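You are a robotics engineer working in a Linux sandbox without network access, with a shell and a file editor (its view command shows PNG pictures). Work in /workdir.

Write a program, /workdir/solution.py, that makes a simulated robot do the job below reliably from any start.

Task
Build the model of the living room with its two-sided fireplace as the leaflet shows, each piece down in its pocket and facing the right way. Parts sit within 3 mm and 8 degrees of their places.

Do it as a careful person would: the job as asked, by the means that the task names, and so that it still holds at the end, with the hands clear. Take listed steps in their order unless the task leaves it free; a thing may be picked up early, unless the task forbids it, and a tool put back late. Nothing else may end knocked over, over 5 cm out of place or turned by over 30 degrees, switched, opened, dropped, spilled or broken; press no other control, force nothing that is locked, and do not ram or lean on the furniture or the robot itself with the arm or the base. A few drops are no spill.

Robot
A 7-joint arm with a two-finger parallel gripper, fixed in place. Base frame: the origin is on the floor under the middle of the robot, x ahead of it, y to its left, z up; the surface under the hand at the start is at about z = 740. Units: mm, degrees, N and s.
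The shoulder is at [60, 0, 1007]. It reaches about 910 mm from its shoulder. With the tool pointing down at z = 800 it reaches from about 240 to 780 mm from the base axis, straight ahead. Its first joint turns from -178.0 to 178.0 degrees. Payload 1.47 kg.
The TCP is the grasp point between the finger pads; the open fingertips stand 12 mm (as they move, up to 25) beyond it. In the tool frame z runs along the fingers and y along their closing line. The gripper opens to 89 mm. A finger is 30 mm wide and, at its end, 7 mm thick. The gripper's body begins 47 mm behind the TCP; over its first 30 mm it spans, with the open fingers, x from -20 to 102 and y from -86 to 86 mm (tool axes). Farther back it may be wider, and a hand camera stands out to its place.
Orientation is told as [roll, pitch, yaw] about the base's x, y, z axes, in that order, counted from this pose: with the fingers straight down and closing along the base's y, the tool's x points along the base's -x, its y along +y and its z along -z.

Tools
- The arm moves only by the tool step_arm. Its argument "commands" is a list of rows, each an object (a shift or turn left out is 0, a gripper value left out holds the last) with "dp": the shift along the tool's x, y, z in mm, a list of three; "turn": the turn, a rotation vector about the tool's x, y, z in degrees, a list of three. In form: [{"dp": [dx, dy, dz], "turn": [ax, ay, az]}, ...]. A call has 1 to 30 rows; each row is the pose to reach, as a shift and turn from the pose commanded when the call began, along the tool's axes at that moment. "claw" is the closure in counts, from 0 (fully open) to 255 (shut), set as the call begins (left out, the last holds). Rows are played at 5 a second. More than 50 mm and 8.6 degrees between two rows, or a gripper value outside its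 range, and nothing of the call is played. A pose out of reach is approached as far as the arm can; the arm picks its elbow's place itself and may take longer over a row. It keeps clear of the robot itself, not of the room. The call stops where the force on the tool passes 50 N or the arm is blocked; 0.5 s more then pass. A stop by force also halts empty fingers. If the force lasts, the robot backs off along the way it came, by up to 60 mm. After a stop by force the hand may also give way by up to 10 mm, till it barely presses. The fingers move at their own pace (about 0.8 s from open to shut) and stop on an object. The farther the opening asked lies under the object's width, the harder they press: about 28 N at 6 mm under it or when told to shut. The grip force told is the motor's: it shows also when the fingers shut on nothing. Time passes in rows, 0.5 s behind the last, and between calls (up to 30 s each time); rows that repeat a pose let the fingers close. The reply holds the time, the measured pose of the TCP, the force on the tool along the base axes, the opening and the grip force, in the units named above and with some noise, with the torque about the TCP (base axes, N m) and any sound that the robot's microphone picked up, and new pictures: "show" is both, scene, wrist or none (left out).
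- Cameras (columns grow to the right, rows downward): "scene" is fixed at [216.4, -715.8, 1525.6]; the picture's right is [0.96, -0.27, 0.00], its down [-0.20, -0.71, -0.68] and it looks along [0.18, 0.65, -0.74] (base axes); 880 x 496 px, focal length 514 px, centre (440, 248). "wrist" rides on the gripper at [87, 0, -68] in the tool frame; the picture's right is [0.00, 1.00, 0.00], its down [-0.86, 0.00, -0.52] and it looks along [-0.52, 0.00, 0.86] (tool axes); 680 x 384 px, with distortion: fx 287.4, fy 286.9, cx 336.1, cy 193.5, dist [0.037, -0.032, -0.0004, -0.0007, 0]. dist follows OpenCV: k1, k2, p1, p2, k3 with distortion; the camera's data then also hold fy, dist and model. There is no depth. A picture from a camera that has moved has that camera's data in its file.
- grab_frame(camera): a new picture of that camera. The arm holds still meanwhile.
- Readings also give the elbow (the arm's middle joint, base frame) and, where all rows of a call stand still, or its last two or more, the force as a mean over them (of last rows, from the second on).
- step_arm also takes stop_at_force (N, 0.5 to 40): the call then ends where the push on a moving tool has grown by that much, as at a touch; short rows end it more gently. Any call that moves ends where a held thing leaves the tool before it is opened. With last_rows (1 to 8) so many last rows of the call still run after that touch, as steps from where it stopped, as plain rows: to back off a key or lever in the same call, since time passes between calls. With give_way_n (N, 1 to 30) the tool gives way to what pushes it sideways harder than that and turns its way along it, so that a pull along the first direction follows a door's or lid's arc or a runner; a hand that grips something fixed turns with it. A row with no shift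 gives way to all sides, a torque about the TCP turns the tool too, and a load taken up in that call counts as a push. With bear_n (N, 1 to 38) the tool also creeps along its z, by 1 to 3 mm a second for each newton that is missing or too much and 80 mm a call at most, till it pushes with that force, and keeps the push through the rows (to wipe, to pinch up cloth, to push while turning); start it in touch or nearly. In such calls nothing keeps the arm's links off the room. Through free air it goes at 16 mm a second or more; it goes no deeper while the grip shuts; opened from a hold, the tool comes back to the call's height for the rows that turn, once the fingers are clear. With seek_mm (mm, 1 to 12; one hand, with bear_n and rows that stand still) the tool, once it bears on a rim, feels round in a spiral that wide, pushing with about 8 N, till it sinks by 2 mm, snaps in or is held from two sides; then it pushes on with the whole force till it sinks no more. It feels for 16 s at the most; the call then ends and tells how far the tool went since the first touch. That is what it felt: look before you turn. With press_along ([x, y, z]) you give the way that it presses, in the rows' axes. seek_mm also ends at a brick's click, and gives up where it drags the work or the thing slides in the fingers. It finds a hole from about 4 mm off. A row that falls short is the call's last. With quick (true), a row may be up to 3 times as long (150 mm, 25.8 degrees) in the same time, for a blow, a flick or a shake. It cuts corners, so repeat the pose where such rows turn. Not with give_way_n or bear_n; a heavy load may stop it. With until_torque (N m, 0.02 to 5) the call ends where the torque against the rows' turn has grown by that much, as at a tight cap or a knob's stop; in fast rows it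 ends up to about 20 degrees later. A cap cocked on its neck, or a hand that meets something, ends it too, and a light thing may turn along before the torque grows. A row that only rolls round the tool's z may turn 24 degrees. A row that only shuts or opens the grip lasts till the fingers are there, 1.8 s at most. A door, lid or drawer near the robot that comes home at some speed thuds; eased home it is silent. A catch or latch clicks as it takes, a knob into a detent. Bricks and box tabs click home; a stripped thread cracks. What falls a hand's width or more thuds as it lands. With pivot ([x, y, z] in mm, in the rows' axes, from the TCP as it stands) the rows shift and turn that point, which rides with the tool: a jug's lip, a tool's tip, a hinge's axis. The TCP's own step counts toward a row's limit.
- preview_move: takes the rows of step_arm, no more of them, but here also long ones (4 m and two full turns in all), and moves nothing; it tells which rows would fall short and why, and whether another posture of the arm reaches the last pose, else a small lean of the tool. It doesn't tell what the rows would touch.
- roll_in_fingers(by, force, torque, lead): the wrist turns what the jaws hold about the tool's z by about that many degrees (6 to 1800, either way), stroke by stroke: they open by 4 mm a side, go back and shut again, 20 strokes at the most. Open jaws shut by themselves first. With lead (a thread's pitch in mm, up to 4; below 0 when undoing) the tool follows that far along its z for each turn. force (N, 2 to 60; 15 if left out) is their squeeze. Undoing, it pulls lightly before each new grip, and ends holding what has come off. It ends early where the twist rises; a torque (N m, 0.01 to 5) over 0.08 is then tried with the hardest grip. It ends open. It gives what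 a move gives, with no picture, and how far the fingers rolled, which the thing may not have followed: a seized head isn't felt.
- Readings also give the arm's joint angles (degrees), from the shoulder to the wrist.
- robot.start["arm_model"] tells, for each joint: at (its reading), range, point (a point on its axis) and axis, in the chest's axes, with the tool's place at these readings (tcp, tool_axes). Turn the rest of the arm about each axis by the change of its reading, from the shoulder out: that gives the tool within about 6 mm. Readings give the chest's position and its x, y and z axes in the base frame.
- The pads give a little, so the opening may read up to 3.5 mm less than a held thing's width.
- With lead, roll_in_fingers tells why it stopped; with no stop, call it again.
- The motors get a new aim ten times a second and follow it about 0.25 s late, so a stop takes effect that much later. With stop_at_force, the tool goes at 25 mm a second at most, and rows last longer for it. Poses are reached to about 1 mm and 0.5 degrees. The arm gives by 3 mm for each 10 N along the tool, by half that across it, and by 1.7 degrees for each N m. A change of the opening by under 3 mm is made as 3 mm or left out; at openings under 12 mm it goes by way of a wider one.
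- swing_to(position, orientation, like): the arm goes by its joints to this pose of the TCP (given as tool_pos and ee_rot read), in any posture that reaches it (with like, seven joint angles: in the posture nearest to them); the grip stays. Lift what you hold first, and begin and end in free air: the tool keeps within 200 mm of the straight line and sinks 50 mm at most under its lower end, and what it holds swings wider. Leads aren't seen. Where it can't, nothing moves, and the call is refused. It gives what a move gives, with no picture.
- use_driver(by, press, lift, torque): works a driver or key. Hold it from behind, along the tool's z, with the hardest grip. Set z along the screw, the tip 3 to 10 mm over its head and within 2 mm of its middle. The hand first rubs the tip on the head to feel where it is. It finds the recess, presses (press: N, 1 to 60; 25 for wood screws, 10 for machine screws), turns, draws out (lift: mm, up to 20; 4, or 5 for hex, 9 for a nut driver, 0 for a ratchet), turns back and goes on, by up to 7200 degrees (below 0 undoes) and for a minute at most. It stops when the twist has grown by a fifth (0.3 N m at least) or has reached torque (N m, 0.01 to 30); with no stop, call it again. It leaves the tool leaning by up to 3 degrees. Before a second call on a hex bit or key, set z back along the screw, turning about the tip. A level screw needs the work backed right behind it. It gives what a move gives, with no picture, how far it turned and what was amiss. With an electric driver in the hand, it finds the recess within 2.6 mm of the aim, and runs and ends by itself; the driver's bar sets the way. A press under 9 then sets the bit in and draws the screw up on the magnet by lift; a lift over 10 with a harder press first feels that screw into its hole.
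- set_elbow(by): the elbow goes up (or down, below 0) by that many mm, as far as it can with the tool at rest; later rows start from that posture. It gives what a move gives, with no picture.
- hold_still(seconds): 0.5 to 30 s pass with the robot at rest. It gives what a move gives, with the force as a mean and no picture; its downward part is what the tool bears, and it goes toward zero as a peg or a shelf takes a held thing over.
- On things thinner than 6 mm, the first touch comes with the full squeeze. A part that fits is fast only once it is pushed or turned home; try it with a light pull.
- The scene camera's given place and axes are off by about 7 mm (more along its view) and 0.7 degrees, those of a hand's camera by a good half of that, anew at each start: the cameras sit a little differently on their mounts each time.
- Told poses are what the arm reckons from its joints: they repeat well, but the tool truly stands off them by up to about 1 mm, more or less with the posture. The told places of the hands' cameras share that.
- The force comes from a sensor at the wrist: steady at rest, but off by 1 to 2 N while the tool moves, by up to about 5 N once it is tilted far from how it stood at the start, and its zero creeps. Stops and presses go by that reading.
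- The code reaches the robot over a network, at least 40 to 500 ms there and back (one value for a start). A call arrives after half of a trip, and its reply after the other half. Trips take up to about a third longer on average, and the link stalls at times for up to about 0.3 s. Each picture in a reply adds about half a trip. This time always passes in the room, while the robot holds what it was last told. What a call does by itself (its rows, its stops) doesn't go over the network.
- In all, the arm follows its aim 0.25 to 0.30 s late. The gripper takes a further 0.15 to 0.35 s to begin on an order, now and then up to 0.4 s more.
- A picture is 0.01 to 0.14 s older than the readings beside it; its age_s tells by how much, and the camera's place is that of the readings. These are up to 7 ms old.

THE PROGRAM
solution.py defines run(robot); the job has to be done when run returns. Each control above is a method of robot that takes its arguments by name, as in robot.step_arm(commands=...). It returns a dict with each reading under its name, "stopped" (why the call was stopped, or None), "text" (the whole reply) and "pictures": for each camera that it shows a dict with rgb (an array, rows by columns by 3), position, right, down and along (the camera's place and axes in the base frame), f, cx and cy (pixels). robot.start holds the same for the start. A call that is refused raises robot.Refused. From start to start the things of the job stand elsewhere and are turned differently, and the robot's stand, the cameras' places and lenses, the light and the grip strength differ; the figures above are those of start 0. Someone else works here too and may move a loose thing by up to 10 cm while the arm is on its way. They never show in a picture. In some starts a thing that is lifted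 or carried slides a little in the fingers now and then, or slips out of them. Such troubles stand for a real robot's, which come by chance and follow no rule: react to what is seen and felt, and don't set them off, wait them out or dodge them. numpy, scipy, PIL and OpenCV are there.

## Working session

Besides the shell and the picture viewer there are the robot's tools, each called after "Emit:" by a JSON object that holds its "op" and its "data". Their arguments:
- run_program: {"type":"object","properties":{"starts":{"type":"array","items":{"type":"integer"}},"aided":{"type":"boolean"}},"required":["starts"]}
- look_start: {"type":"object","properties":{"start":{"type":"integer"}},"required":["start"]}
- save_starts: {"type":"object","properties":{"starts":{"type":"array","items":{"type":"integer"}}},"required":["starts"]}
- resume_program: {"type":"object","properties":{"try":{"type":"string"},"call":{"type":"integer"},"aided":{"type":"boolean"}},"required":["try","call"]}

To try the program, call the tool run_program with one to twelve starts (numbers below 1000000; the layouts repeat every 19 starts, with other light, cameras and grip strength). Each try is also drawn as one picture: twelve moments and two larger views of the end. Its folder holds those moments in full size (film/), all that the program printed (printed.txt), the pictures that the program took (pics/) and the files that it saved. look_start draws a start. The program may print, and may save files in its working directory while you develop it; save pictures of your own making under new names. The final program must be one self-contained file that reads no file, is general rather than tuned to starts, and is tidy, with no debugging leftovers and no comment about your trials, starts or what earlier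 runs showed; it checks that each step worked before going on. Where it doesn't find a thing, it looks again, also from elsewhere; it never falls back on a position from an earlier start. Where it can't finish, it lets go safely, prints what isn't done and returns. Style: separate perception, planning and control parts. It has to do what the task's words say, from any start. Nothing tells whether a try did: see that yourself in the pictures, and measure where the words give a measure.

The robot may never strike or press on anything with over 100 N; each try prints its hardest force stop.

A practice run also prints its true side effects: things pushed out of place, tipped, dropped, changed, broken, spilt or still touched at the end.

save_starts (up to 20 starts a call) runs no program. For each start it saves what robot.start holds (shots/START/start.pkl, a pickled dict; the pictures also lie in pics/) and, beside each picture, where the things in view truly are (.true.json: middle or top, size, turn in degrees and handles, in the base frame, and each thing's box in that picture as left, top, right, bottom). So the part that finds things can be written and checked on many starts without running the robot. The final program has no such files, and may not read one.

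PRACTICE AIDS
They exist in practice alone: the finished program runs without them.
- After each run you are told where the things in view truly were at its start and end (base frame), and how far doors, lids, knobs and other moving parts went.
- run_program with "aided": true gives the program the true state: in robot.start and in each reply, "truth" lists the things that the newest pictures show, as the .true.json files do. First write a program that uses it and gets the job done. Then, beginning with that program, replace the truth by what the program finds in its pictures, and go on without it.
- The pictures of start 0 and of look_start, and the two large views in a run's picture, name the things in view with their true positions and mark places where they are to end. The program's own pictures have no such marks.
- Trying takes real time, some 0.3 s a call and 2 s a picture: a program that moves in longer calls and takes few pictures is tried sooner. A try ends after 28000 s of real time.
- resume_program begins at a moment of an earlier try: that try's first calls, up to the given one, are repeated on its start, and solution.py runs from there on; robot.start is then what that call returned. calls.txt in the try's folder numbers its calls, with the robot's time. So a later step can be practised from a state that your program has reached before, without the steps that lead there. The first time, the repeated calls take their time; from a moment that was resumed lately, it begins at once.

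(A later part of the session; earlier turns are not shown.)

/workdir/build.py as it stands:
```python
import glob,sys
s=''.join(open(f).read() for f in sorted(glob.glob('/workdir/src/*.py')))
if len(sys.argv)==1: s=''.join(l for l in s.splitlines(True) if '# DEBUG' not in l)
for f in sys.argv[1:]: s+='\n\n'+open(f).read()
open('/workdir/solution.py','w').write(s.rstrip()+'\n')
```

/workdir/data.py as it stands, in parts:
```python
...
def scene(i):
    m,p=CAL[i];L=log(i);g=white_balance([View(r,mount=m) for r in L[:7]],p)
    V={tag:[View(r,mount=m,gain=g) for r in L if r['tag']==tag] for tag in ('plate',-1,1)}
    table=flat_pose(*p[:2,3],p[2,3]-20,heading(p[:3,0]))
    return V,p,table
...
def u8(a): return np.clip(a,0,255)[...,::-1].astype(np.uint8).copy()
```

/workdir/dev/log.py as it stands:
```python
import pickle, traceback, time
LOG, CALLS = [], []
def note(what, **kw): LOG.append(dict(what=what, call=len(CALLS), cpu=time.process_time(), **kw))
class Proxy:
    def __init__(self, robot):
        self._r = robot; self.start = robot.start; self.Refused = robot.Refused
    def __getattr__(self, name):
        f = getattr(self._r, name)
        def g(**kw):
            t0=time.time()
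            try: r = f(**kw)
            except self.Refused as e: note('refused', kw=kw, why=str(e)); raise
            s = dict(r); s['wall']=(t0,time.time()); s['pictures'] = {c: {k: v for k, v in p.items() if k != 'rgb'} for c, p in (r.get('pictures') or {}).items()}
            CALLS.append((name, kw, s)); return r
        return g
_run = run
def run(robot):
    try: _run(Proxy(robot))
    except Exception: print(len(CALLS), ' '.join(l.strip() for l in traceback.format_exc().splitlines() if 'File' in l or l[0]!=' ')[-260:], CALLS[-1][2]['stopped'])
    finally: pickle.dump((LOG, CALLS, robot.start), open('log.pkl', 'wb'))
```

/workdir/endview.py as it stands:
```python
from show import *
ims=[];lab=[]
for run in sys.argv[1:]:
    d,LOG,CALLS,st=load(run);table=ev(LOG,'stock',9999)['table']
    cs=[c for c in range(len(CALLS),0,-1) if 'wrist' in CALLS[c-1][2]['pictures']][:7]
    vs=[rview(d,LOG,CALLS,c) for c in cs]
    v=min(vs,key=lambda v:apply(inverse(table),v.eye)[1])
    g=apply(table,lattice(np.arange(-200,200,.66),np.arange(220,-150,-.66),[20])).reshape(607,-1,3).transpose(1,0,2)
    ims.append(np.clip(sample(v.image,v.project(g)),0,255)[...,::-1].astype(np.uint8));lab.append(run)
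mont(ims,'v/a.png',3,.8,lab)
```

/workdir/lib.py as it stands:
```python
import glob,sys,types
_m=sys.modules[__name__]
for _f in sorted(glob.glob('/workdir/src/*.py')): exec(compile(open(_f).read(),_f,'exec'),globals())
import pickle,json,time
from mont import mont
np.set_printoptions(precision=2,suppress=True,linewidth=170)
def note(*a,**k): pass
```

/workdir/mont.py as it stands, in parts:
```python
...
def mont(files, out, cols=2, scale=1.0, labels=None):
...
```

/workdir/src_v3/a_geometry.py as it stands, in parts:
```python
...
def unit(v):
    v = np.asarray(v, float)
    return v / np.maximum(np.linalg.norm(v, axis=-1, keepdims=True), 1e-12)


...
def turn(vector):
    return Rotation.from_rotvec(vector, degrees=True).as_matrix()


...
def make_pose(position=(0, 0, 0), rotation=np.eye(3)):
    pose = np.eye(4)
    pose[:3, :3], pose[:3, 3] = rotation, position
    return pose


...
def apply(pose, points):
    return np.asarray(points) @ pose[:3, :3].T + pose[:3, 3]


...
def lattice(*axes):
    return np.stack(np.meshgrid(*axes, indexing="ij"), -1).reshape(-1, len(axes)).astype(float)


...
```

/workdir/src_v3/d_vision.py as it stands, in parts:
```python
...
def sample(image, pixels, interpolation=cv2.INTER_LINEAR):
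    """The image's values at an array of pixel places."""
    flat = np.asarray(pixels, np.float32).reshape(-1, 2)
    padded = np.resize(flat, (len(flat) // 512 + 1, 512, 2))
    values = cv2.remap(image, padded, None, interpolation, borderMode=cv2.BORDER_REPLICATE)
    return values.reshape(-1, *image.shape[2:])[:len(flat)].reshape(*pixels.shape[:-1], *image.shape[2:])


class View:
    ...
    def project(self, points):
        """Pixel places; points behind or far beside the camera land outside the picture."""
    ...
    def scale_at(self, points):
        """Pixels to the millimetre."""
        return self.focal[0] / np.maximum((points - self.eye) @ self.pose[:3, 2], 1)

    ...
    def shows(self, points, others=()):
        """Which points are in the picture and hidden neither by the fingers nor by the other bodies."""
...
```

View /workdir/v/a.png

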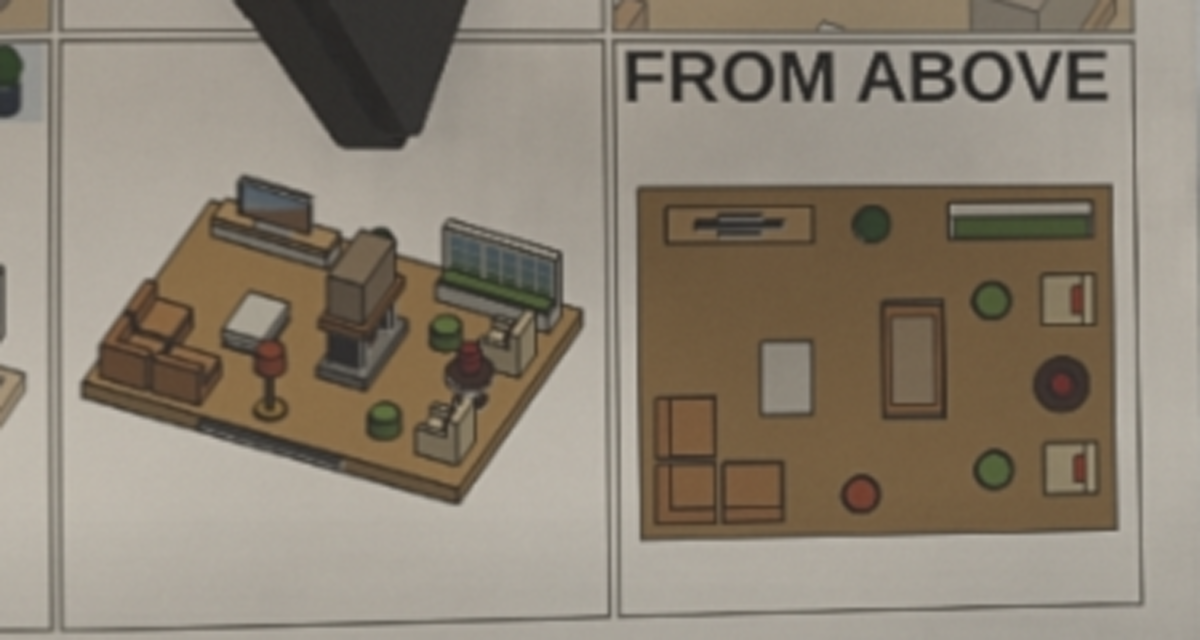

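```bash
cd /workdir && export OMP_NUM_THREADS=1 OPENBLAS_NUM_THREADS=1 && python3 - <<'E'
from data import *
ims=[]
for i in range(19):
    V,p,table=scene(i);vs=sum(V.values(),[])
    F=table@make_pose([0,180,0],turn([60,0,0]))
    g=apply(F,lattice(np.arange(10,220,.7),np.arange(100,-10,-.7),[0])).reshape(300,-1,3).transpose(1,0,2)
    def q(v):
        c=apply(F,[120,45,0]);s=v.shows(g[::10,::10].reshape(-1,3),[]).mean()
        return s**3*(unit(v.eye-c)@F[:3,2])*v.scale_at(c)**2 if s>.3 else 0
    v=max(vs,key=q);ims.append(u8(sample(v.image,v.project(g))))
mont(ims,'v/a.png',5,1,list(range(19)))
E
```

```text
(no output)
```

View /workdir/v/a.png

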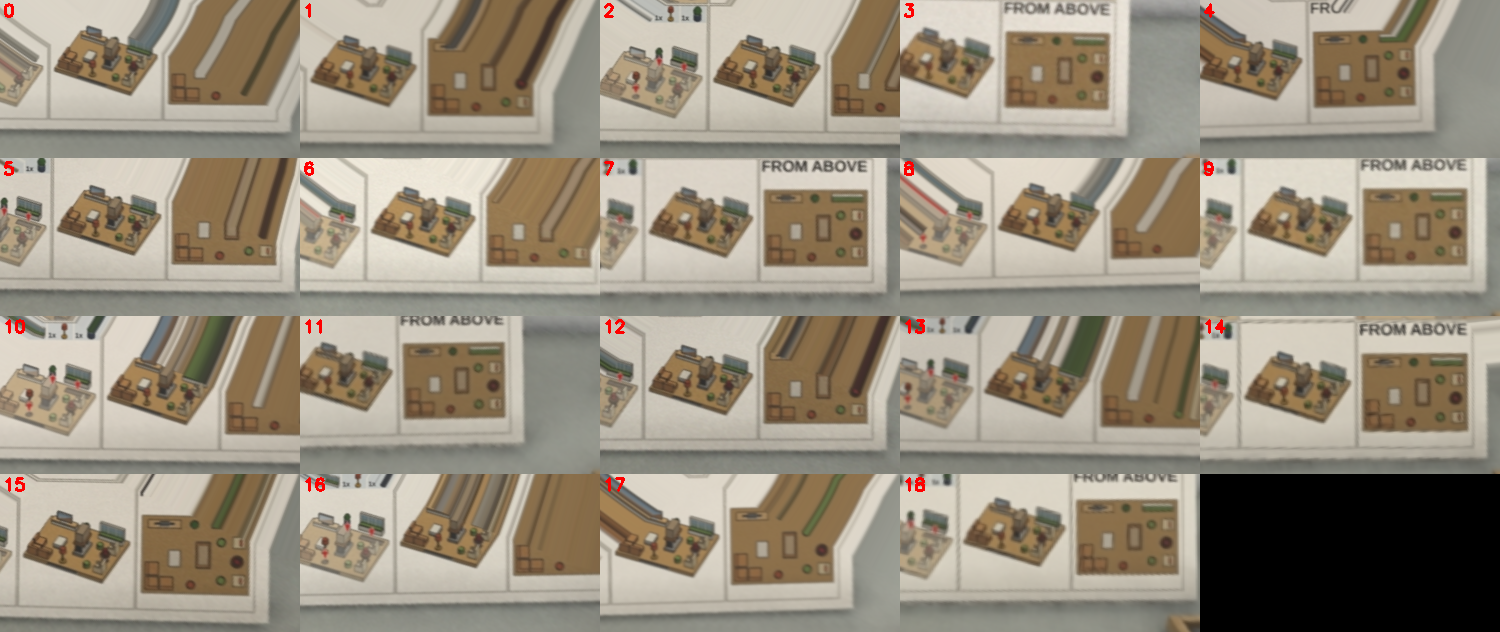

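```bash
cd /workdir && export OMP_NUM_THREADS=1 OPENBLAS_NUM_THREADS=1 && python3 build.py dev/log.py && python3 -c "import solution" && df -h /workdir | tail -1 && du -sh keep runs
```

```text
/dev/vda        252G  5.0G   77G   7% /
899M	keep
1.8G	runs
```

Emit:
{"op": "run_program", "data": {"starts": [107,108,109,110,111,112,113,114,115,116,117,118]}}

```text
start 107: the program ran to its end; ended at 857 s after 301 calls; force stops 0; side effects: none; picture: runs/023_start107/film.png
truly, at the start (base frame, mm): model hearth middle [503.0, 298.0, 753.0], turned 1.0 degrees; model log fire middle [423.0, 327.0, 760.0], turned 94.0 degrees; model firebox middle [493.0, -246.0, 776.0], turned 177.0 degrees; model mantel middle [412.0, -261.0, 750.0], turned 30.0 degrees; model chimney middle [547.0, -364.0, 768.0], turned 1.0 degrees; model sofa corner middle [344.0, 424.0, 766.0], turned -88.0 degrees; model sofa seat middle [341.0, 349.0, 766.0], turned -94.0 degrees; model sofa seat middle [421.0, 275.0, 766.0], turned -95.0 degrees; model coffee table middle [504.0, 413.0, 757.0], turned -5.0 degrees; model media unit middle [580.0, 392.0, 758.0], turned -89.0 degrees; model television middle [530.0, -429.0, 762.0], turned 164.0 degrees; model ottoman middle [360.0, 265.0, 758.0], turned 145.0 degrees; model ottoman middle [430.0, -377.0, 758.0], turned -139.0 degrees; model armchair middle [419.0, 406.0, 771.0], turned 116.0 degrees; model armchair middle [335.0, -339.0, 771.0], turned -22.0 degrees; model pedestal table middle [491.0, -329.0, 765.0], turned -153.0 degrees
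truly, at the end (base frame, mm): model hearth middle [452.0, 2.0, 763.0], turned -92.0 degrees; model log fire middle [452.0, 1.0, 782.0], turned 88.0 degrees; model firebox middle [452.0, 2.0, 798.0], turned -91.0 degrees; model mantel middle [452.0, 2.0, 818.0], turned 89.0 degrees; model chimney middle [452.0, 2.0, 846.0], turned 89.0 degrees; model sofa corner middle [363.0, 167.0, 776.0], turned -92.0 degrees; model sofa seat middle [410.0, 165.0, 776.0], turned 178.0 degrees; model sofa seat middle [362.0, 119.0, 776.0], turned -92.0 degrees; model coffee table middle [442.0, 93.0, 767.0], turned 89.0 degrees; model media unit middle [553.0, 121.0, 768.0], turned -92.0 degrees; model television middle [552.0, 122.0, 799.0], turned -92.0 degrees; model ottoman middle [371.0, -53.0, 768.0], turned 170.0 degrees; model ottoman middle [492.0, -57.0, 768.0], turned -130.0 degrees; model armchair middle [490.0, -113.0, 781.0], turned -2.0 degrees; model armchair middle [369.0, -109.0, 781.0], turned -1.0 degrees; model pedestal table middle [429.0, -105.0, 775.0], turned -129.0 degrees
The model is built.

start 108: the program ran to its end; ended at 1022 s after 351 calls; force stops 0; side effects: none; picture: runs/023_start108/film.png
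truly, at the start (base frame, mm): model hearth middle [188.0, 614.0, 753.0], turned 48.0 degrees; model log fire middle [95.0, 589.0, 760.0], turned -40.0 degrees; model firebox middle [583.0, 256.0, 776.0], turned 126.0 degrees; model mantel middle [533.0, 190.0, 750.0], turned 41.0 degrees; model chimney middle [744.0, 234.0, 768.0], turned 51.0 degrees; model sofa corner middle [-13.0, 585.0, 766.0], turned -41.0 degrees; model sofa seat middle [39.0, 532.0, 766.0], turned -47.0 degrees; model sofa seat middle [148.0, 538.0, 766.0], turned -48.0 degrees; model coffee table middle [105.0, 693.0, 757.0], turned 42.0 degrees; model media unit middle [172.0, 734.0, 758.0], turned -42.0 degrees; model television middle [697.0, 206.0, 767.0], turned -67.0 degrees; model ottoman middle [115.0, 469.0, 758.0], turned -135.0 degrees; model ottoman middle [644.0, 79.0, 758.0], turned 146.0 degrees; model armchair middle [28.0, 625.0, 771.0], turned 45.0 degrees; model armchair middle [590.0, 59.0, 771.0], turned 42.0 degrees; model pedestal table middle [609.0, 148.0, 765.0], turned -42.0 degrees
truly, at the end (base frame, mm): model hearth middle [408.0, 405.0, 763.0], turned -41.0 degrees; model log fire middle [409.0, 405.0, 782.0], turned -41.0 degrees; model firebox middle [407.0, 405.0, 798.0], turned 139.0 degrees; model mantel middle [407.0, 405.0, 818.0], turned 139.0 degrees; model chimney middle [407.0, 405.0, 846.0], turned 139.0 degrees; model sofa corner middle [223.0, 441.0, 776.0], turned -41.0 degrees; model sofa seat middle [259.0, 410.0, 776.0], turned -41.0 degrees; model sofa seat middle [254.0, 476.0, 776.0], turned -131.0 degrees; model coffee table middle [331.0, 456.0, 767.0], turned 139.0 degrees; model media unit middle [378.0, 560.0, 768.0], turned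 -41.0 degrees; model television middle [378.0, 560.0, 799.0], turned -41.0 degrees; model ottoman middle [399.0, 308.0, 768.0], turned -58.0 degrees; model armchair middle [521.0, 364.0, 781.0], turned 50.0 degrees; model armchair middle [441.0, 271.0, 781.0], turned 50.0 degrees; model pedestal table middle [477.0, 322.0, 775.0], turned -6.0 degrees; model vase middle [478.0, 322.0, 805.0], turned -16.0 degrees
seat: the piece slipped in the fingers or out of them; looking again
seat: the piece slipped in the fingers or out of them; looking again
The model is built.

start 109: the program ran to its end; ended at 877 s after 302 calls; force stops 0; side effects: none; picture: runs/023_start109/film.png
truly, at the start (base frame, mm): model hearth middle [512.0, 173.0, 753.0], turned -3.0 degrees; model log fire middle [450.0, 224.0, 760.0], turned -144.0 degrees; model firebox middle [467.0, -353.0, 776.0], turned -8.0 degrees; model mantel middle [387.0, -348.0, 750.0], turned -4.0 degrees; model chimney middle [470.0, -481.0, 768.0], turned 160.0 degrees; model sofa corner middle [363.0, 311.0, 766.0], turned -92.0 degrees; model sofa seat middle [577.0, 309.0, 766.0], turned -91.0 degrees; model sofa seat middle [436.0, 173.0, 766.0], turned -179.0 degrees; model coffee table middle [514.0, 262.0, 757.0], turned 3.0 degrees; model media unit middle [596.0, 219.0, 758.0], turned 109.0 degrees; model television middle [507.0, -553.0, 762.0], turned -20.0 degrees; model ottoman middle [377.0, 155.0, 758.0], turned -92.0 degrees; model ottoman middle [289.0, -329.0, 758.0], turned -82.0 degrees; model armchair middle [441.0, 305.0, 771.0], turned -90.0 degrees; model armchair middle [298.0, -473.0, 771.0], turned -11.0 degrees; model pedestal table middle [380.0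, -479.0, 765.0], turned -151.0 degrees
truly, at the end (base frame, mm): model hearth middle [456.0, -118.0, 763.0], turned -95.0 degrees; model log fire middle [456.0, -118.0, 782.0], turned -95.0 degrees; model firebox middle [456.0, -118.0, 798.0], turned -94.0 degrees; model mantel middle [456.0, -118.0, 818.0], turned 86.0 degrees; model chimney middle [456.0, -119.0, 846.0], turned -94.0 degrees; model sofa corner middle [377.0, 52.0, 776.0], turned -95.0 degrees; model sofa seat middle [372.0, 6.0, 776.0], turned -95.0 degrees; model sofa seat middle [423.0, 48.0, 776.0], turned 175.0 degrees; model coffee table middle [451.0, -26.0, 767.0], turned 85.0 degrees; model media unit middle [564.0, -3.0, 768.0], turned 85.0 degrees; model television middle [564.0, -3.0, 799.0], turned -95.0 degrees; model ottoman middle [372.0, -168.0, 768.0], turned 91.0 degrees; model ottoman middle [494.0, -179.0, 768.0], turned -148.0 degrees; model armchair middle [367.0, -224.0, 781.0], turned -5.0 degrees; model armchair middle [489.0, -234.0, 781.0], turned -5.0 degrees; model pedestal table middle [428.0, -224.0, 775.0], turned -80.0 degrees
The model is built.

start 110: the program ran to its end; ended at 908 s after 315 calls; force stops 0; side effects: none; picture: runs/023_start110/film.png
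truly, at the start (base frame, mm): model hearth middle [291.0, 515.0, 753.0], turned 45.0 degrees; model log fire middle [217.0, 523.0, 760.0], turned -147.0 degrees; model firebox middle [652.0, 131.0, 776.0], turned 40.0 degrees; model mantel middle [576.0, 53.0, 750.0], turned 49.0 degrees; model chimney middle [796.0, 88.0, 768.0], turned 46.0 degrees; model sofa corner middle [89.0, 496.0, 766.0], turned -44.0 degrees; model sofa seat middle [161.0, 401.0, 766.0], turned -119.0 degrees; model sofa seat middle [227.0, 444.0, 766.0], turned -172.0 degrees; model coffee table middle [338.0, 569.0, 757.0], turned -44.0 degrees; model media unit middle [224.0, 621.0, 758.0], turned 24.0 degrees; model television middle [730.0, 61.0, 767.0], turned -179.0 degrees; model ottoman middle [191.0, 356.0, 758.0], turned -138.0 degrees; model ottoman middle [650.0, -142.0, 753.0], turned 12.0 degrees; model armchair middle [146.0, 533.0, 771.0], turned -90.0 degrees; model armchair middle [612.0, -30.0, 771.0], turned -87.0 degrees; model pedestal table middle [495.0, 33.0, 765.0], turned -85.0 degrees
truly, at the end (base frame, mm): model hearth middle [471.0, 279.0, 763.0], turned -47.0 degrees; model log fire middle [471.0, 279.0, 782.0], turned 133.0 degrees; model firebox middle [471.0, 278.0, 798.0], turned -47.0 degrees; model mantel middle [470.0, 278.0, 818.0], turned 133.0 degrees; model chimney middle [471.0, 279.0, 846.0], turned -47.0 degrees; model sofa corner middle [291.0, 334.0, 776.0], turned -46.0 degrees; model sofa seat middle [323.0, 299.0, 776.0], turned -47.0 degrees; model sofa seat middle [325.0, 366.0, 776.0], turned -137.0 degrees; model coffee table middle [399.0, 338.0, 767.0], turned -46.0 degrees; model media unit middle [457.0, 437.0, 768.0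], turned 133.0 degrees; model television middle [457.0, 437.0, 799.0], turned -47.0 degrees; model ottoman middle [451.0, 183.0, 768.0], turned -84.0 degrees; model armchair middle [579.0, 226.0, 781.0], turned 43.0 degrees; model armchair middle [489.0, 142.0, 781.0], turned 43.0 degrees; model pedestal table middle [530.0, 189.0, 775.0], turned -68.0 degrees; model vase middle [530.0, 188.0, 805.0], turned 143.0 degrees
The model is built.

start 111: the program ran to its end; ended at 919 s after 344 calls; force stops 0; side effects: none; picture: runs/023_start111/film.png
truly, at the start (base frame, mm): model hearth middle [429.0, 299.0, 753.0], turned 4.0 degrees; model log fire middle [373.0, 343.0, 760.0], turned -138.0 degrees; model firebox middle [506.0, -240.0, 776.0], turned 4.0 degrees; model mantel middle [427.0, -253.0, 750.0], turned 8.0 degrees; model chimney middle [597.0, -359.0, 768.0], turned 10.0 degrees; model sofa corner middle [264.0, 419.0, 766.0], turned -85.0 degrees; model sofa seat middle [265.0, 344.0, 766.0], turned -91.0 degrees; model sofa seat middle [348.0, 272.0, 766.0], turned -92.0 degrees; model coffee table middle [425.0, 414.0, 757.0], turned -2.0 degrees; model media unit middle [505.0, 367.0, 758.0], turned 65.0 degrees; model television middle [534.0, -326.0, 767.0], turned -116.0 degrees; model ottoman middle [292.0, 269.0, 758.0], turned 108.0 degrees; model ottoman middle [348.0, -248.0, 758.0], turned -83.0 degrees; model armchair middle [360.0, 432.0, 771.0], turned -34.0 degrees; model armchair middle [349.0, -407.0, 771.0], turned -90.0 degrees; model pedestal table middle [438.0, -338.0, 765.0], turned -83.0 degrees
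truly, at the end (base frame, mm): model hearth middle [447.0, 0.0, 763.0], turned -83.0 degrees; model log fire middle [446.0, 0.0, 782.0], turned -83.0 degrees; model firebox middle [447.0, 0.0, 798.0], turned -83.0 degrees; model mantel middle [447.0, 0.0, 818.0], turned 97.0 degrees; model chimney middle [447.0, 0.0, 846.0], turned 98.0 degrees; model sofa corner middle [336.0, 151.0, 776.0], turned -83.0 degrees; model sofa seat middle [383.0, 157.0, 776.0], turned -174.0 degrees; model sofa seat middle [342.0, 105.0, 776.0], turned -84.0 degrees; model coffee table middle [424.0, 90.0, 767.0], turned 96.0 degrees; model media unit middle [530.0, 134.0, 768.0], turned 97.0 degrees; model television middle [530.0, 134.0, 799.0], turned -83.0 degrees; model ottoman middle [374.0, -65.0, 768.0], turned -83.0 degrees; model ottoman middle [495.0, -51.0, 768.0], turned -109.0 degrees; model armchair middle [501.0, -107.0, 781.0], turned 7.0 degrees; model armchair middle [380.0, -121.0, 781.0], turned 7.0 degrees; model pedestal table middle [440.0, -108.0, 775.0], turned -9.0 degrees
fire: the fingers did not close on the piece; looking again
The model is built.

start 112: the program did not end by itself; ended at 103 s after 26 calls; force stops 0; side effects: none; picture: runs/023_start112/film.png
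truly, at the start (base frame, mm): model hearth middle [487.0, 172.0, 753.0], turned 6.0 degrees; model log fire middle [380.0, 207.0, 760.0], turned 173.0 degrees; model firebox middle [537.0, -311.0, 774.0], turned 4.0 degrees; model mantel middle [418.0, -352.0, 750.0], turned 178.0 degrees; model chimney middle [602.0, -480.0, 768.0], turned 7.0 degrees; model sofa corner middle [320.0, 286.0, 766.0], turned -83.0 degrees; model sofa seat middle [318.0, 179.0, 766.0], turned -158.0 degrees; model sofa seat middle [407.0, 142.0, 766.0], turned -90.0 degrees; model coffee table middle [480.0, 286.0, 757.0], turned 0.0 degrees; model media unit middle [557.0, 271.0, 758.0], turned -84.0 degrees; model television middle [524.0, -427.0, 767.0], turned -145.0 degrees; model ottoman middle [326.0, 115.0, 758.0], turned -20.0 degrees; model ottoman middle [351.0, -376.0, 758.0], turned -152.0 degrees; model armchair middle [420.0, 293.0, 771.0], turned 33.0 degrees; model armchair middle [386.0, -482.0, 771.0], turned -26.0 degrees; model pedestal table middle [400.0, -564.0, 760.0], turned 4.0 degrees
truly, at the end (base frame, mm): model hearth middle [487.0, 172.0, 753.0], turned 6.0 degrees; model log fire middle [380.0, 207.0, 760.0], turned 173.0 degrees; model firebox middle [537.0, -311.0, 774.0], turned 4.0 degrees; model mantel middle [418.0, -352.0, 750.0], turned 178.0 degrees; model chimney middle [602.0, -480.0, 768.0], turned 7.0 degrees; model sofa corner middle [320.0, 286.0, 766.0], turned -83.0 degrees; model sofa seat middle [318.0, 179.0, 766.0], turned -158.0 degrees; model sofa seat middle [407.0, 142.0, 766.0], turned -90.0 degrees; model coffee table middle [480.0, 286.0, 757.0], turned 0.0 degrees; model television middle [524.0, -427.0, 767.0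], turned -145.0 degrees; model ottoman middle [326.0, 115.0, 758.0], turned -20.0 degrees; model ottoman middle [351.0, -376.0, 758.0], turned -152.0 degrees; model armchair middle [420.0, 293.0, 771.0], turned 33.0 degrees; model armchair middle [386.0, -482.0, 771.0], turned -26.0 degrees; model pedestal table middle [400.0, -564.0, 760.0], turned 4.0 degrees; model vase middle [525.0, -564.0, 750.0], turned 179.0 degrees

start 113: the program ran to its end; ended at 1019 s after 371 calls; force stops 0; side effects: none; picture: runs/023_start113/film.png
truly, at the start (base frame, mm): model hearth middle [350.0, 485.0, 753.0], turned 41.0 degrees; model log fire middle [262.0, 496.0, 760.0], turned -79.0 degrees; model firebox middle [718.0, 64.0, 776.0], turned -59.0 degrees; model mantel middle [624.0, 33.0, 750.0], turned 40.0 degrees; model chimney middle [825.0, 31.0, 768.0], turned 42.0 degrees; model sofa corner middle [147.0, 482.0, 766.0], turned -48.0 degrees; model sofa seat middle [197.0, 439.0, 766.0], turned 79.0 degrees; model sofa seat middle [284.0, 407.0, 766.0], turned -137.0 degrees; model coffee table middle [266.0, 578.0, 757.0], turned -79.0 degrees; model media unit middle [349.0, 607.0, 758.0], turned -49.0 degrees; model television middle [665.0, -204.0, 762.0], turned 60.0 degrees; model ottoman middle [241.0, 365.0, 758.0], turned -51.0 degrees; model ottoman middle [570.0, -33.0, 758.0], turned -110.0 degrees; model armchair middle [207.0, 531.0, 771.0], turned -46.0 degrees; model armchair middle [641.0, -96.0, 771.0], turned 101.0 degrees; model pedestal table middle [678.0, -34.0, 765.0], turned -51.0 degrees
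truly, at the end (base frame, mm): model hearth middle [511.0, 227.0, 763.0], turned -50.0 degrees; model log fire middle [511.0, 227.0, 782.0], turned -50.0 degrees; model firebox middle [511.0, 227.0, 798.0], turned -50.0 degrees; model mantel middle [511.0, 228.0, 818.0], turned 130.0 degrees; model chimney middle [511.0, 227.0, 846.0], turned -50.0 degrees; model sofa corner middle [335.0, 293.0, 776.0], turned -50.0 degrees; model sofa seat middle [365.0, 257.0, 776.0], turned -50.0 degrees; model sofa seat middle [371.0, 324.0, 776.0], turned -140.0 degrees; model coffee table middle [443.0, 290.0, 767.0], turned -50.0 degrees; model media unit middle [508.0, 385.0, 768.0], turned -50.0 degrees; model television middle [508.0, 385.0, 799.0], turned -51.0 degrees; model ottoman middle [486.0, 133.0, 768.0], turned 135.0 degrees; model armchair middle [522.0, 90.0, 781.0], turned 40.0 degrees; model armchair middle [615.0, 167.0, 781.0], turned 40.0 degrees; model pedestal table middle [565.0, 133.0, 775.0], turned 23.0 degrees; model vase middle [565.0, 133.0, 805.0], turned -39.0 degrees
hearth: the piece slipped in the fingers or out of them; looking again
window: the piece does not seem to sit in its place; looking again
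The model is built.

start 114: the program ran to its end; ended at 1093 s after 361 calls; force stops 0; side effects: none; picture: runs/023_start114/film.png
truly, at the start (base frame, mm): model hearth middle [451.0, 312.0, 753.0], turned 2.0 degrees; model log fire middle [369.0, 361.0, 760.0], turned -86.0 degrees; model firebox middle [500.0, -229.0, 776.0], turned -2.0 degrees; model mantel middle [420.0, -233.0, 750.0], turned 2.0 degrees; model chimney middle [578.0, -357.0, 768.0], turned 4.0 degrees; model sofa corner middle [291.0, 436.0, 766.0], turned -87.0 degrees; model sofa seat middle [289.0, 361.0, 766.0], turned -93.0 degrees; model sofa seat middle [358.0, 289.0, 766.0], turned 134.0 degrees; model coffee table middle [423.0, 443.0, 757.0], turned -174.0 degrees; model media unit middle [511.0, 392.0, 758.0], turned -97.0 degrees; model television middle [476.0, -364.0, 767.0], turned 125.0 degrees; model ottoman middle [292.0, 286.0, 758.0], turned -90.0 degrees; model ottoman middle [325.0, -336.0, 758.0], turned -115.0 degrees; model armchair middle [369.0, 436.0, 771.0], turned -85.0 degrees; model armchair middle [409.0, -321.0, 771.0], turned -83.0 degrees; model pedestal table middle [405.0, -429.0, 760.0], turned -32.0 degrees
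truly, at the end (base frame, mm): model hearth middle [454.0, 6.0, 763.0], turned -87.0 degrees; model log fire middle [455.0, 5.0, 782.0], turned -87.0 degrees; model firebox middle [454.0, 5.0, 798.0], turned 93.0 degrees; model mantel middle [454.0, 5.0, 818.0], turned 93.0 degrees; model chimney middle [455.0, 5.0, 846.0], turned 94.0 degrees; model sofa corner middle [352.0, 164.0, 776.0], turned -87.0 degrees; model sofa seat middle [399.0, 166.0, 776.0], turned -178.0 degrees; model sofa seat middle [354.0, 117.0, 776.0], turned -87.0 degrees; model coffee table middle [436.0, 96.0, 767.0], turned -87.0 degrees; model media unit middle [545.0, 134.0, 768.0], turned -87.0 degrees; model television middle [545.0, 134.0, 799.0], turned -87.0 degrees; model ottoman middle [377.0, -55.0, 768.0], turned -151.0 degrees; model armchair middle [502.0, -104.0, 781.0], turned 3.0 degrees; model armchair middle [379.0, -111.0, 781.0], turned 3.0 degrees; model pedestal table middle [440.0, -102.0, 775.0], turned 27.0 degrees; model vase middle [440.0, -102.0, 805.0], turned -42.0 degrees
hearth: the piece slipped in the fingers or out of them; looking again
seat: the piece is not where it was; looking again
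armchair: another piece has been moved; looking again
The model is built.

start 115: the program ran to its end; ended at 1002 s after 301 calls; force stops 0; side effects: none; picture: runs/023_start115/film.png
truly, at the start (base frame, mm): model hearth middle [267.0, 572.0, 753.0], turned 47.0 degrees; model log fire middle [136.0, 709.0, 755.0], turned 171.0 degrees; model firebox middle [638.0, 196.0, 776.0], turned 42.0 degrees; model mantel middle [582.0, 138.0, 750.0], turned 46.0 degrees; model chimney middle [783.0, 157.0, 768.0], turned 48.0 degrees; model sofa corner middle [65.0, 547.0, 766.0], turned -42.0 degrees; model sofa seat middle [124.0, 482.0, 766.0], turned -171.0 degrees; model sofa seat middle [235.0, 490.0, 766.0], turned -147.0 degrees; model coffee table middle [186.0, 653.0, 757.0], turned 41.0 degrees; model media unit middle [254.0, 693.0, 758.0], turned -43.0 degrees; model television middle [708.0, 107.0, 767.0], turned 53.0 degrees; model ottoman middle [171.0, 441.0, 758.0], turned -45.0 degrees; model ottoman middle [746.0, 28.0, 753.0], turned 10.0 degrees; model armchair middle [121.0, 602.0, 771.0], turned -40.0 degrees; model armchair middle [620.0, -11.0, 771.0], turned 39.0 degrees; model pedestal table middle [643.0, 77.0, 765.0], turned -45.0 degrees
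truly, at the end (base frame, mm): model hearth middle [452.0, 340.0, 763.0], turned -45.0 degrees; model log fire middle [452.0, 340.0, 782.0], turned 135.0 degrees; model firebox middle [453.0, 340.0, 798.0], turned -45.0 degrees; model mantel middle [453.0, 340.0, 818.0], turned 135.0 degrees; model chimney middle [453.0, 340.0, 846.0], turned 135.0 degrees; model sofa corner middle [271.0, 390.0, 776.0], turned -45.0 degrees; model sofa seat middle [305.0, 423.0, 776.0], turned -135.0 degrees; model sofa seat middle [304.0, 356.0, 776.0], turned -46.0 degrees; model coffee table middle [379.0, 396.0, 767.0], turned 134.0 degrees; model media unit middle [435.0, 497.0, 768.0], turned -45.0 degrees; model television middle [436.0, 497.0, 799.0], turned -45.0 degrees; model ottoman middle [522.0, 329.0, 768.0], turned -152.0 degrees; model ottoman middle [436.0, 243.0, 768.0], turned -38.0 degrees; model armchair middle [476.0, 203.0, 781.0], turned 45.0 degrees; model armchair middle [562.0, 289.0, 781.0], turned 45.0 degrees; model pedestal table middle [514.0, 251.0, 775.0], turned 8.0 degrees
The model is built.

start 116: the program ran to its end; ended at 930 s after 333 calls; force stops 0; side effects: none; picture: runs/023_start116/film.png
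truly, at the start (base frame, mm): model hearth middle [209.0, 593.0, 753.0], turned 48.0 degrees; model log fire middle [48.0, 700.0, 755.0], turned 119.0 degrees; model firebox middle [588.0, 225.0, 776.0], turned 43.0 degrees; model mantel middle [557.0, 154.0, 750.0], turned -166.0 degrees; model chimney middle [734.0, 189.0, 768.0], turned 49.0 degrees; model sofa corner middle [8.0, 565.0, 766.0], turned -41.0 degrees; model sofa seat middle [102.0, 531.0, 766.0], turned 49.0 degrees; model sofa seat middle [170.0, 518.0, 766.0], turned -48.0 degrees; model coffee table middle [126.0, 673.0, 757.0], turned 42.0 degrees; model media unit middle [194.0, 714.0, 758.0], turned -42.0 degrees; model television middle [610.0, -30.0, 762.0], turned -135.0 degrees; model ottoman middle [116.0, 461.0, 758.0], turned -44.0 degrees; model ottoman middle [511.0, 85.0, 758.0], turned 144.0 degrees; model armchair middle [62.0, 621.0, 771.0], turned -39.0 degrees; model armchair middle [571.0, 40.0, 771.0], turned -72.0 degrees; model pedestal table middle [677.0, 153.0, 765.0], turned -93.0 degrees
truly, at the end (base frame, mm): model hearth middle [399.0, 366.0, 763.0], turned -44.0 degrees; model log fire middle [399.0, 366.0, 782.0], turned 136.0 degrees; model firebox middle [399.0, 365.0, 798.0], turned 137.0 degrees; model mantel middle [399.0, 365.0, 818.0], turned -44.0 degrees; model chimney middle [399.0, 365.0, 846.0], turned 137.0 degrees; model sofa corner middle [217.0, 411.0, 776.0], turned -44.0 degrees; model sofa seat middle [251.0, 379.0, 776.0], turned -44.0 degrees; model sofa seat middle [250.0, 446.0, 776.0], turned -134.0 degrees; model coffee table middle [325.0, 420.0, 767.0], turned 136.0 degrees; model media unit middle [379.0, 521.0, 768.0],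 turned -44.0 degrees; model television middle [378.0, 522.0, 799.0], turned -44.0 degrees; model ottoman middle [470.0, 356.0, 768.0], turned -166.0 degrees; model ottoman middle [385.0, 267.0, 768.0], turned -117.0 degrees; model armchair middle [510.0, 317.0, 781.0], turned 46.0 degrees; model armchair middle [425.0, 229.0, 781.0], turned 46.0 degrees; model pedestal table middle [463.0, 277.0, 775.0], turned -57.0 degrees
hearth: the fingers did not close on the piece; looking again
The model is built.

start 117: the program ran to its end; ended at 1303 s after 366 calls; force stops 0; side effects: none; picture: runs/023_start117/film.png
truly, at the start (base frame, mm): model hearth middle [272.0, 580.0, 753.0], turned 50.0 degrees; model log fire middle [194.0, 579.0, 760.0], turned 125.0 degrees; model firebox middle [627.0, 171.0, 776.0], turned -145.0 degrees; model mantel middle [757.0, 187.0, 750.0], turned -114.0 degrees; model chimney middle [840.0, 235.0, 768.0], turned 56.0 degrees; model sofa corner middle [72.0, 545.0, 766.0], turned -39.0 degrees; model sofa seat middle [126.0, 493.0, 766.0], turned -45.0 degrees; model sofa seat middle [221.0, 514.0, 766.0], turned 41.0 degrees; model coffee table middle [205.0, 667.0, 757.0], turned 134.0 degrees; model media unit middle [252.0, 700.0, 758.0], turned -40.0 degrees; model television middle [880.0, 178.0, 764.0], turned 73.0 degrees; model ottoman middle [183.0, 444.0, 758.0], turned -42.0 degrees; model ottoman middle [676.0, 225.0, 758.0], turned 36.0 degrees; model armchair middle [124.0, 603.0, 771.0], turned -37.0 degrees; model armchair middle [690.0, 34.0, 771.0], turned 139.0 degrees; model pedestal table middle [713.0, 137.0, 765.0], turned -37.0 degrees
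truly, at the end (base frame, mm): model hearth middle [491.0, 375.0, 763.0], turned -39.0 degrees; model log fire middle [492.0, 375.0, 782.0], turned 140.0 degrees; model firebox middle [491.0, 375.0, 798.0], turned 141.0 degrees; model mantel middle [491.0, 375.0, 818.0], turned 141.0 degrees; model chimney middle [491.0, 375.0, 846.0], turned -39.0 degrees; model sofa corner middle [305.0, 407.0, 776.0], turned -39.0 degrees; model sofa seat middle [336.0, 443.0, 776.0], turned -130.0 degrees; model sofa seat middle [342.0, 377.0, 776.0], turned -39.0 degrees; model coffee table middle [412.0, 424.0, 767.0], turned 141.0 degrees; model media unit middle [458.0, 529.0, 768.0], turned -39.0 degrees; model television middle [457.0, 530.0, 799.0], turned -39.0 degrees; model ottoman middle [484.0, 278.0, 768.0], turned 3.0 degrees; model armchair middle [527.0, 242.0, 781.0], turned 50.0 degrees; model armchair middle [605.0, 336.0, 781.0], turned 51.0 degrees; model pedestal table middle [562.0, 294.0, 775.0], turned 18.0 degrees; model vase middle [562.0, 294.0, 805.0], turned 5.0 degrees
fire: the piece is not where it was; looking again
vase: the way to the piece is not free; looking again
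The model is built.

start 118: the program ran to its end; ended at 1024 s after 331 calls; force stops 0; side effects: none; picture: runs/023_start118/film.png
truly, at the start (base frame, mm): model hearth middle [206.0, 608.0, 753.0], turned 48.0 degrees; model log fire middle [87.0, 577.0, 760.0], turned 8.0 degrees; model firebox middle [604.0, 206.0, 776.0], turned -48.0 degrees; model mantel middle [531.0, 181.0, 750.0], turned 47.0 degrees; model chimney middle [731.0, 203.0, 768.0], turned 49.0 degrees; model sofa corner middle [5.0, 579.0, 766.0], turned -41.0 degrees; model sofa seat middle [58.0, 526.0, 766.0], turned -47.0 degrees; model sofa seat middle [167.0, 532.0, 766.0], turned -48.0 degrees; model coffee table middle [109.0, 701.0, 757.0], turned -134.0 degrees; model media unit middle [-41.0, 621.0, 753.0], turned 45.0 degrees; model television middle [569.0, 262.0, 767.0], turned 136.0 degrees; model ottoman middle [113.0, 508.0, 758.0], turned -138.0 degrees; model ottoman middle [495.0, 115.0, 758.0], turned -118.0 degrees; model armchair middle [59.0, 635.0, 771.0], turned -39.0 degrees; model armchair middle [569.0, 47.0, 771.0], turned 169.0 degrees; model pedestal table middle [629.0, 0.0, 760.0], turned 134.0 degrees
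truly, at the end (base frame, mm): model hearth middle [396.0, 380.0, 763.0], turned -44.0 degrees; model log fire middle [397.0, 380.0, 782.0], turned -44.0 degrees; model firebox middle [396.0, 380.0, 798.0], turned 136.0 degrees; model mantel middle [396.0, 380.0, 818.0], turned 136.0 degrees; model chimney middle [396.0, 379.0, 846.0], turned 136.0 degrees; model sofa corner middle [215.0, 426.0, 776.0], turned -44.0 degrees; model sofa seat middle [247.0, 459.0, 776.0], turned -134.0 degrees; model sofa seat middle [248.0, 393.0, 776.0], turned -44.0 degrees; model coffee table middle [323.0, 435.0, 767.0], turned -44.0 degrees; model media unit middle [376.0, 536.0, 768.0], turned -44.0 degrees; model television middle [376.0, 537.0, 799.0], turned -44.0 degrees; model ottoman middle [467.0, 370.0, 768.0], turned 158.0 degrees; model ottoman middle [381.0, 283.0, 768.0], turned 33.0 degrees; model armchair middle [422.0, 243.0, 781.0], turned 46.0 degrees; model armchair middle [507.0, 332.0, 781.0], turned 46.0 degrees; model pedestal table middle [461.0, 292.0, 775.0], turned -171.0 degrees
seat: the piece is not where it was; looking again
media unit: the piece slipped in the fingers or out of them; looking again
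The model is built.
```

```bash
cd /workdir && export OMP_NUM_THREADS=1 OPENBLAS_NUM_THREADS=1; for r in $(seq 107 118); do mkdir -p keep/023_start$r; cp runs/023_start$r/pics/*_wrist.png keep/023_start$r/; done; ls -la runs/023_start112; cat runs/023_start112/printed.txt; tail -3 runs/023_start112/calls.txt | cut -c1-200; dmesg 2>/dev/null | tail -5; free -m; python3 brief.py 023_start{108,111,113,114,116,117,118} | sed -E 's/\[[0-9]+ [a-z ]+\] //g'; python3 endview.py 023_start{107,108,109,110,111,113,114,115,116,117,118}; python3 -c "
import cv2;im=cv2.imread('v/a.png');cv2.imwrite('v/a.png',cv2.resize(im,None,fx=.7,fy=.7,interpolation=cv2.INTER_AREA))"
```

```text
total 1560
drwxr-xr-x  4 agent agent    4096 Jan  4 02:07 .
drwxr-xr-x 72 agent agent    4096 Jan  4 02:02 ..
-rw-r--r--  1 agent agent     484 Jan  1  1970 calls.txt
drwxr-xr-x  2 agent agent    4096 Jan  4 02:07 film
-rw-r--r--  1 agent agent 1450832 Jan  1  1970 film.png
drwxr-xr-x  2 agent agent    4096 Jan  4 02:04 pics
-rw-r--r--  1 agent agent       0 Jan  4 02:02 printed.txt
-rw-r--r--  1 agent agent  119780 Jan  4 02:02 solution.py
24 94.4 s step_arm
25 98.7 s step_arm
26 102.4 s step_arm
               total        used        free      shared  buff/cache   available
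Mem:            3984         370        1629          13        2232        3614
Swap:              0           0           0
== 023_start108 351
SLID(62 0.20>0.79 [-0.   4.3 -0. ]) LEFT(96 6.4) SLID(108 0.30>0.76 [-0.  2. -0.]) 
  133 SETBACK seat: the piece slipped in the fingers or out of them FOUND(seat 0.76 tilt13 [-220.   47.   30.]) 
  150 SETBACK seat: the piece slipped in the fingers or out of them FOUND(seat 0.63 tilt0 [-68.  83.  41.]) [332 plant]
== 023_start111 344
SIGHT(46 0.00) 
  50 SETBACK fire: the fingers did not close on the piece FOUND(fire 0.67 tilt0 [-249.   -3.   20.]) LEFT(118 6.0) [323 plant]
== 023_start113 371

  36 SETBACK hearth: the piece slipped in the fingers or out of them FOUND(hearth 0.91 tilt6 [-227.   32.   17.]) SLID(223 0.35>0.76 [-0.   4.8 -0. ]) LEFT(228 3.3) SLID(302 0.67>0.96 [-0.   7.1  0. ]) LEFT(310 1.6) UNSEATED?(312 window n1 a145 s0.64 f0.77 r5.3 [-2.6  2.   2.7  1.8  2.1 -0.1]) 
  314 SETBACK window: the piece does not seem to sit in its place UNSEATED?(321 window n7 a1061 s0.43 f0.69 r4.7 [-1.5  3.   2.1  2.4  1.5 -0.1]) [350 plant]
== 023_start114 361

  36 SETBACK hearth: the piece slipped in the fingers or out of them FOUND(hearth 0.88 tilt0 [-115.    8.   28.]) SLID(77 0.48>0.68 [-0.   4.4 -0. ]) SIGHT(135 0.00) 
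  137 SETBACK seat: the piece is not where it was FOUND(seat 0.77 tilt0 [-333.  -92.   26.]) GONE?(232 pedestal a47 0.18) 
  234 SETBACK armchair: another piece has been moved FOUND(armchair 0.69 tilt0 [349. -62.  31.]) SLID(267 0.49>0.50 [ 0.   0.1 -0. ]) SLID(277 0.08>0.76 [-0.  -1.7 -0. ]) SLID(293 0.47>0.47 [-0. -0.  0.]) [342 plant]
== 023_start116 333
SIGHT(30 0.00) 
  35 SETBACK hearth: the fingers did not close on the piece FOUND(hearth 0.85 tilt0 [-308.   46.   13.]) [309 plant]
== 023_start117 366
SIGHT(40 0.00) 
  42 SETBACK fire: the piece is not where it was FOUND(fire 0.68 tilt0 [-260.   27.   20.]) [87 chimney lean30] [165 televis>park lean46] SIGHT(206 0.29) [250 vase>park] 
  252 SETBACK vase: the way to the piece is not free MISSING ['vase'] FOUND(vase 0.78 tilt89 [472. -86.  11.]) [273 vase>park] [290 vase>park lean53] [317 window lean30] [346 plant]
== 023_start118 331
SLID(86 0.37>0.87 [0.  3.4 0. ]) SIGHT(121 0.00) 
  123 SETBACK seat: the piece is not where it was FOUND(seat 0.81 tilt0 [-275.   12.   26.]) SLID(140 0.36>0.76 [-0.   6.2  0. ]) 
  156 SETBACK media unit: the piece slipped in the fingers or out of them FOUND(media unit 0.82 tilt0 [-459. -130.   13.]) [312 plant]
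```

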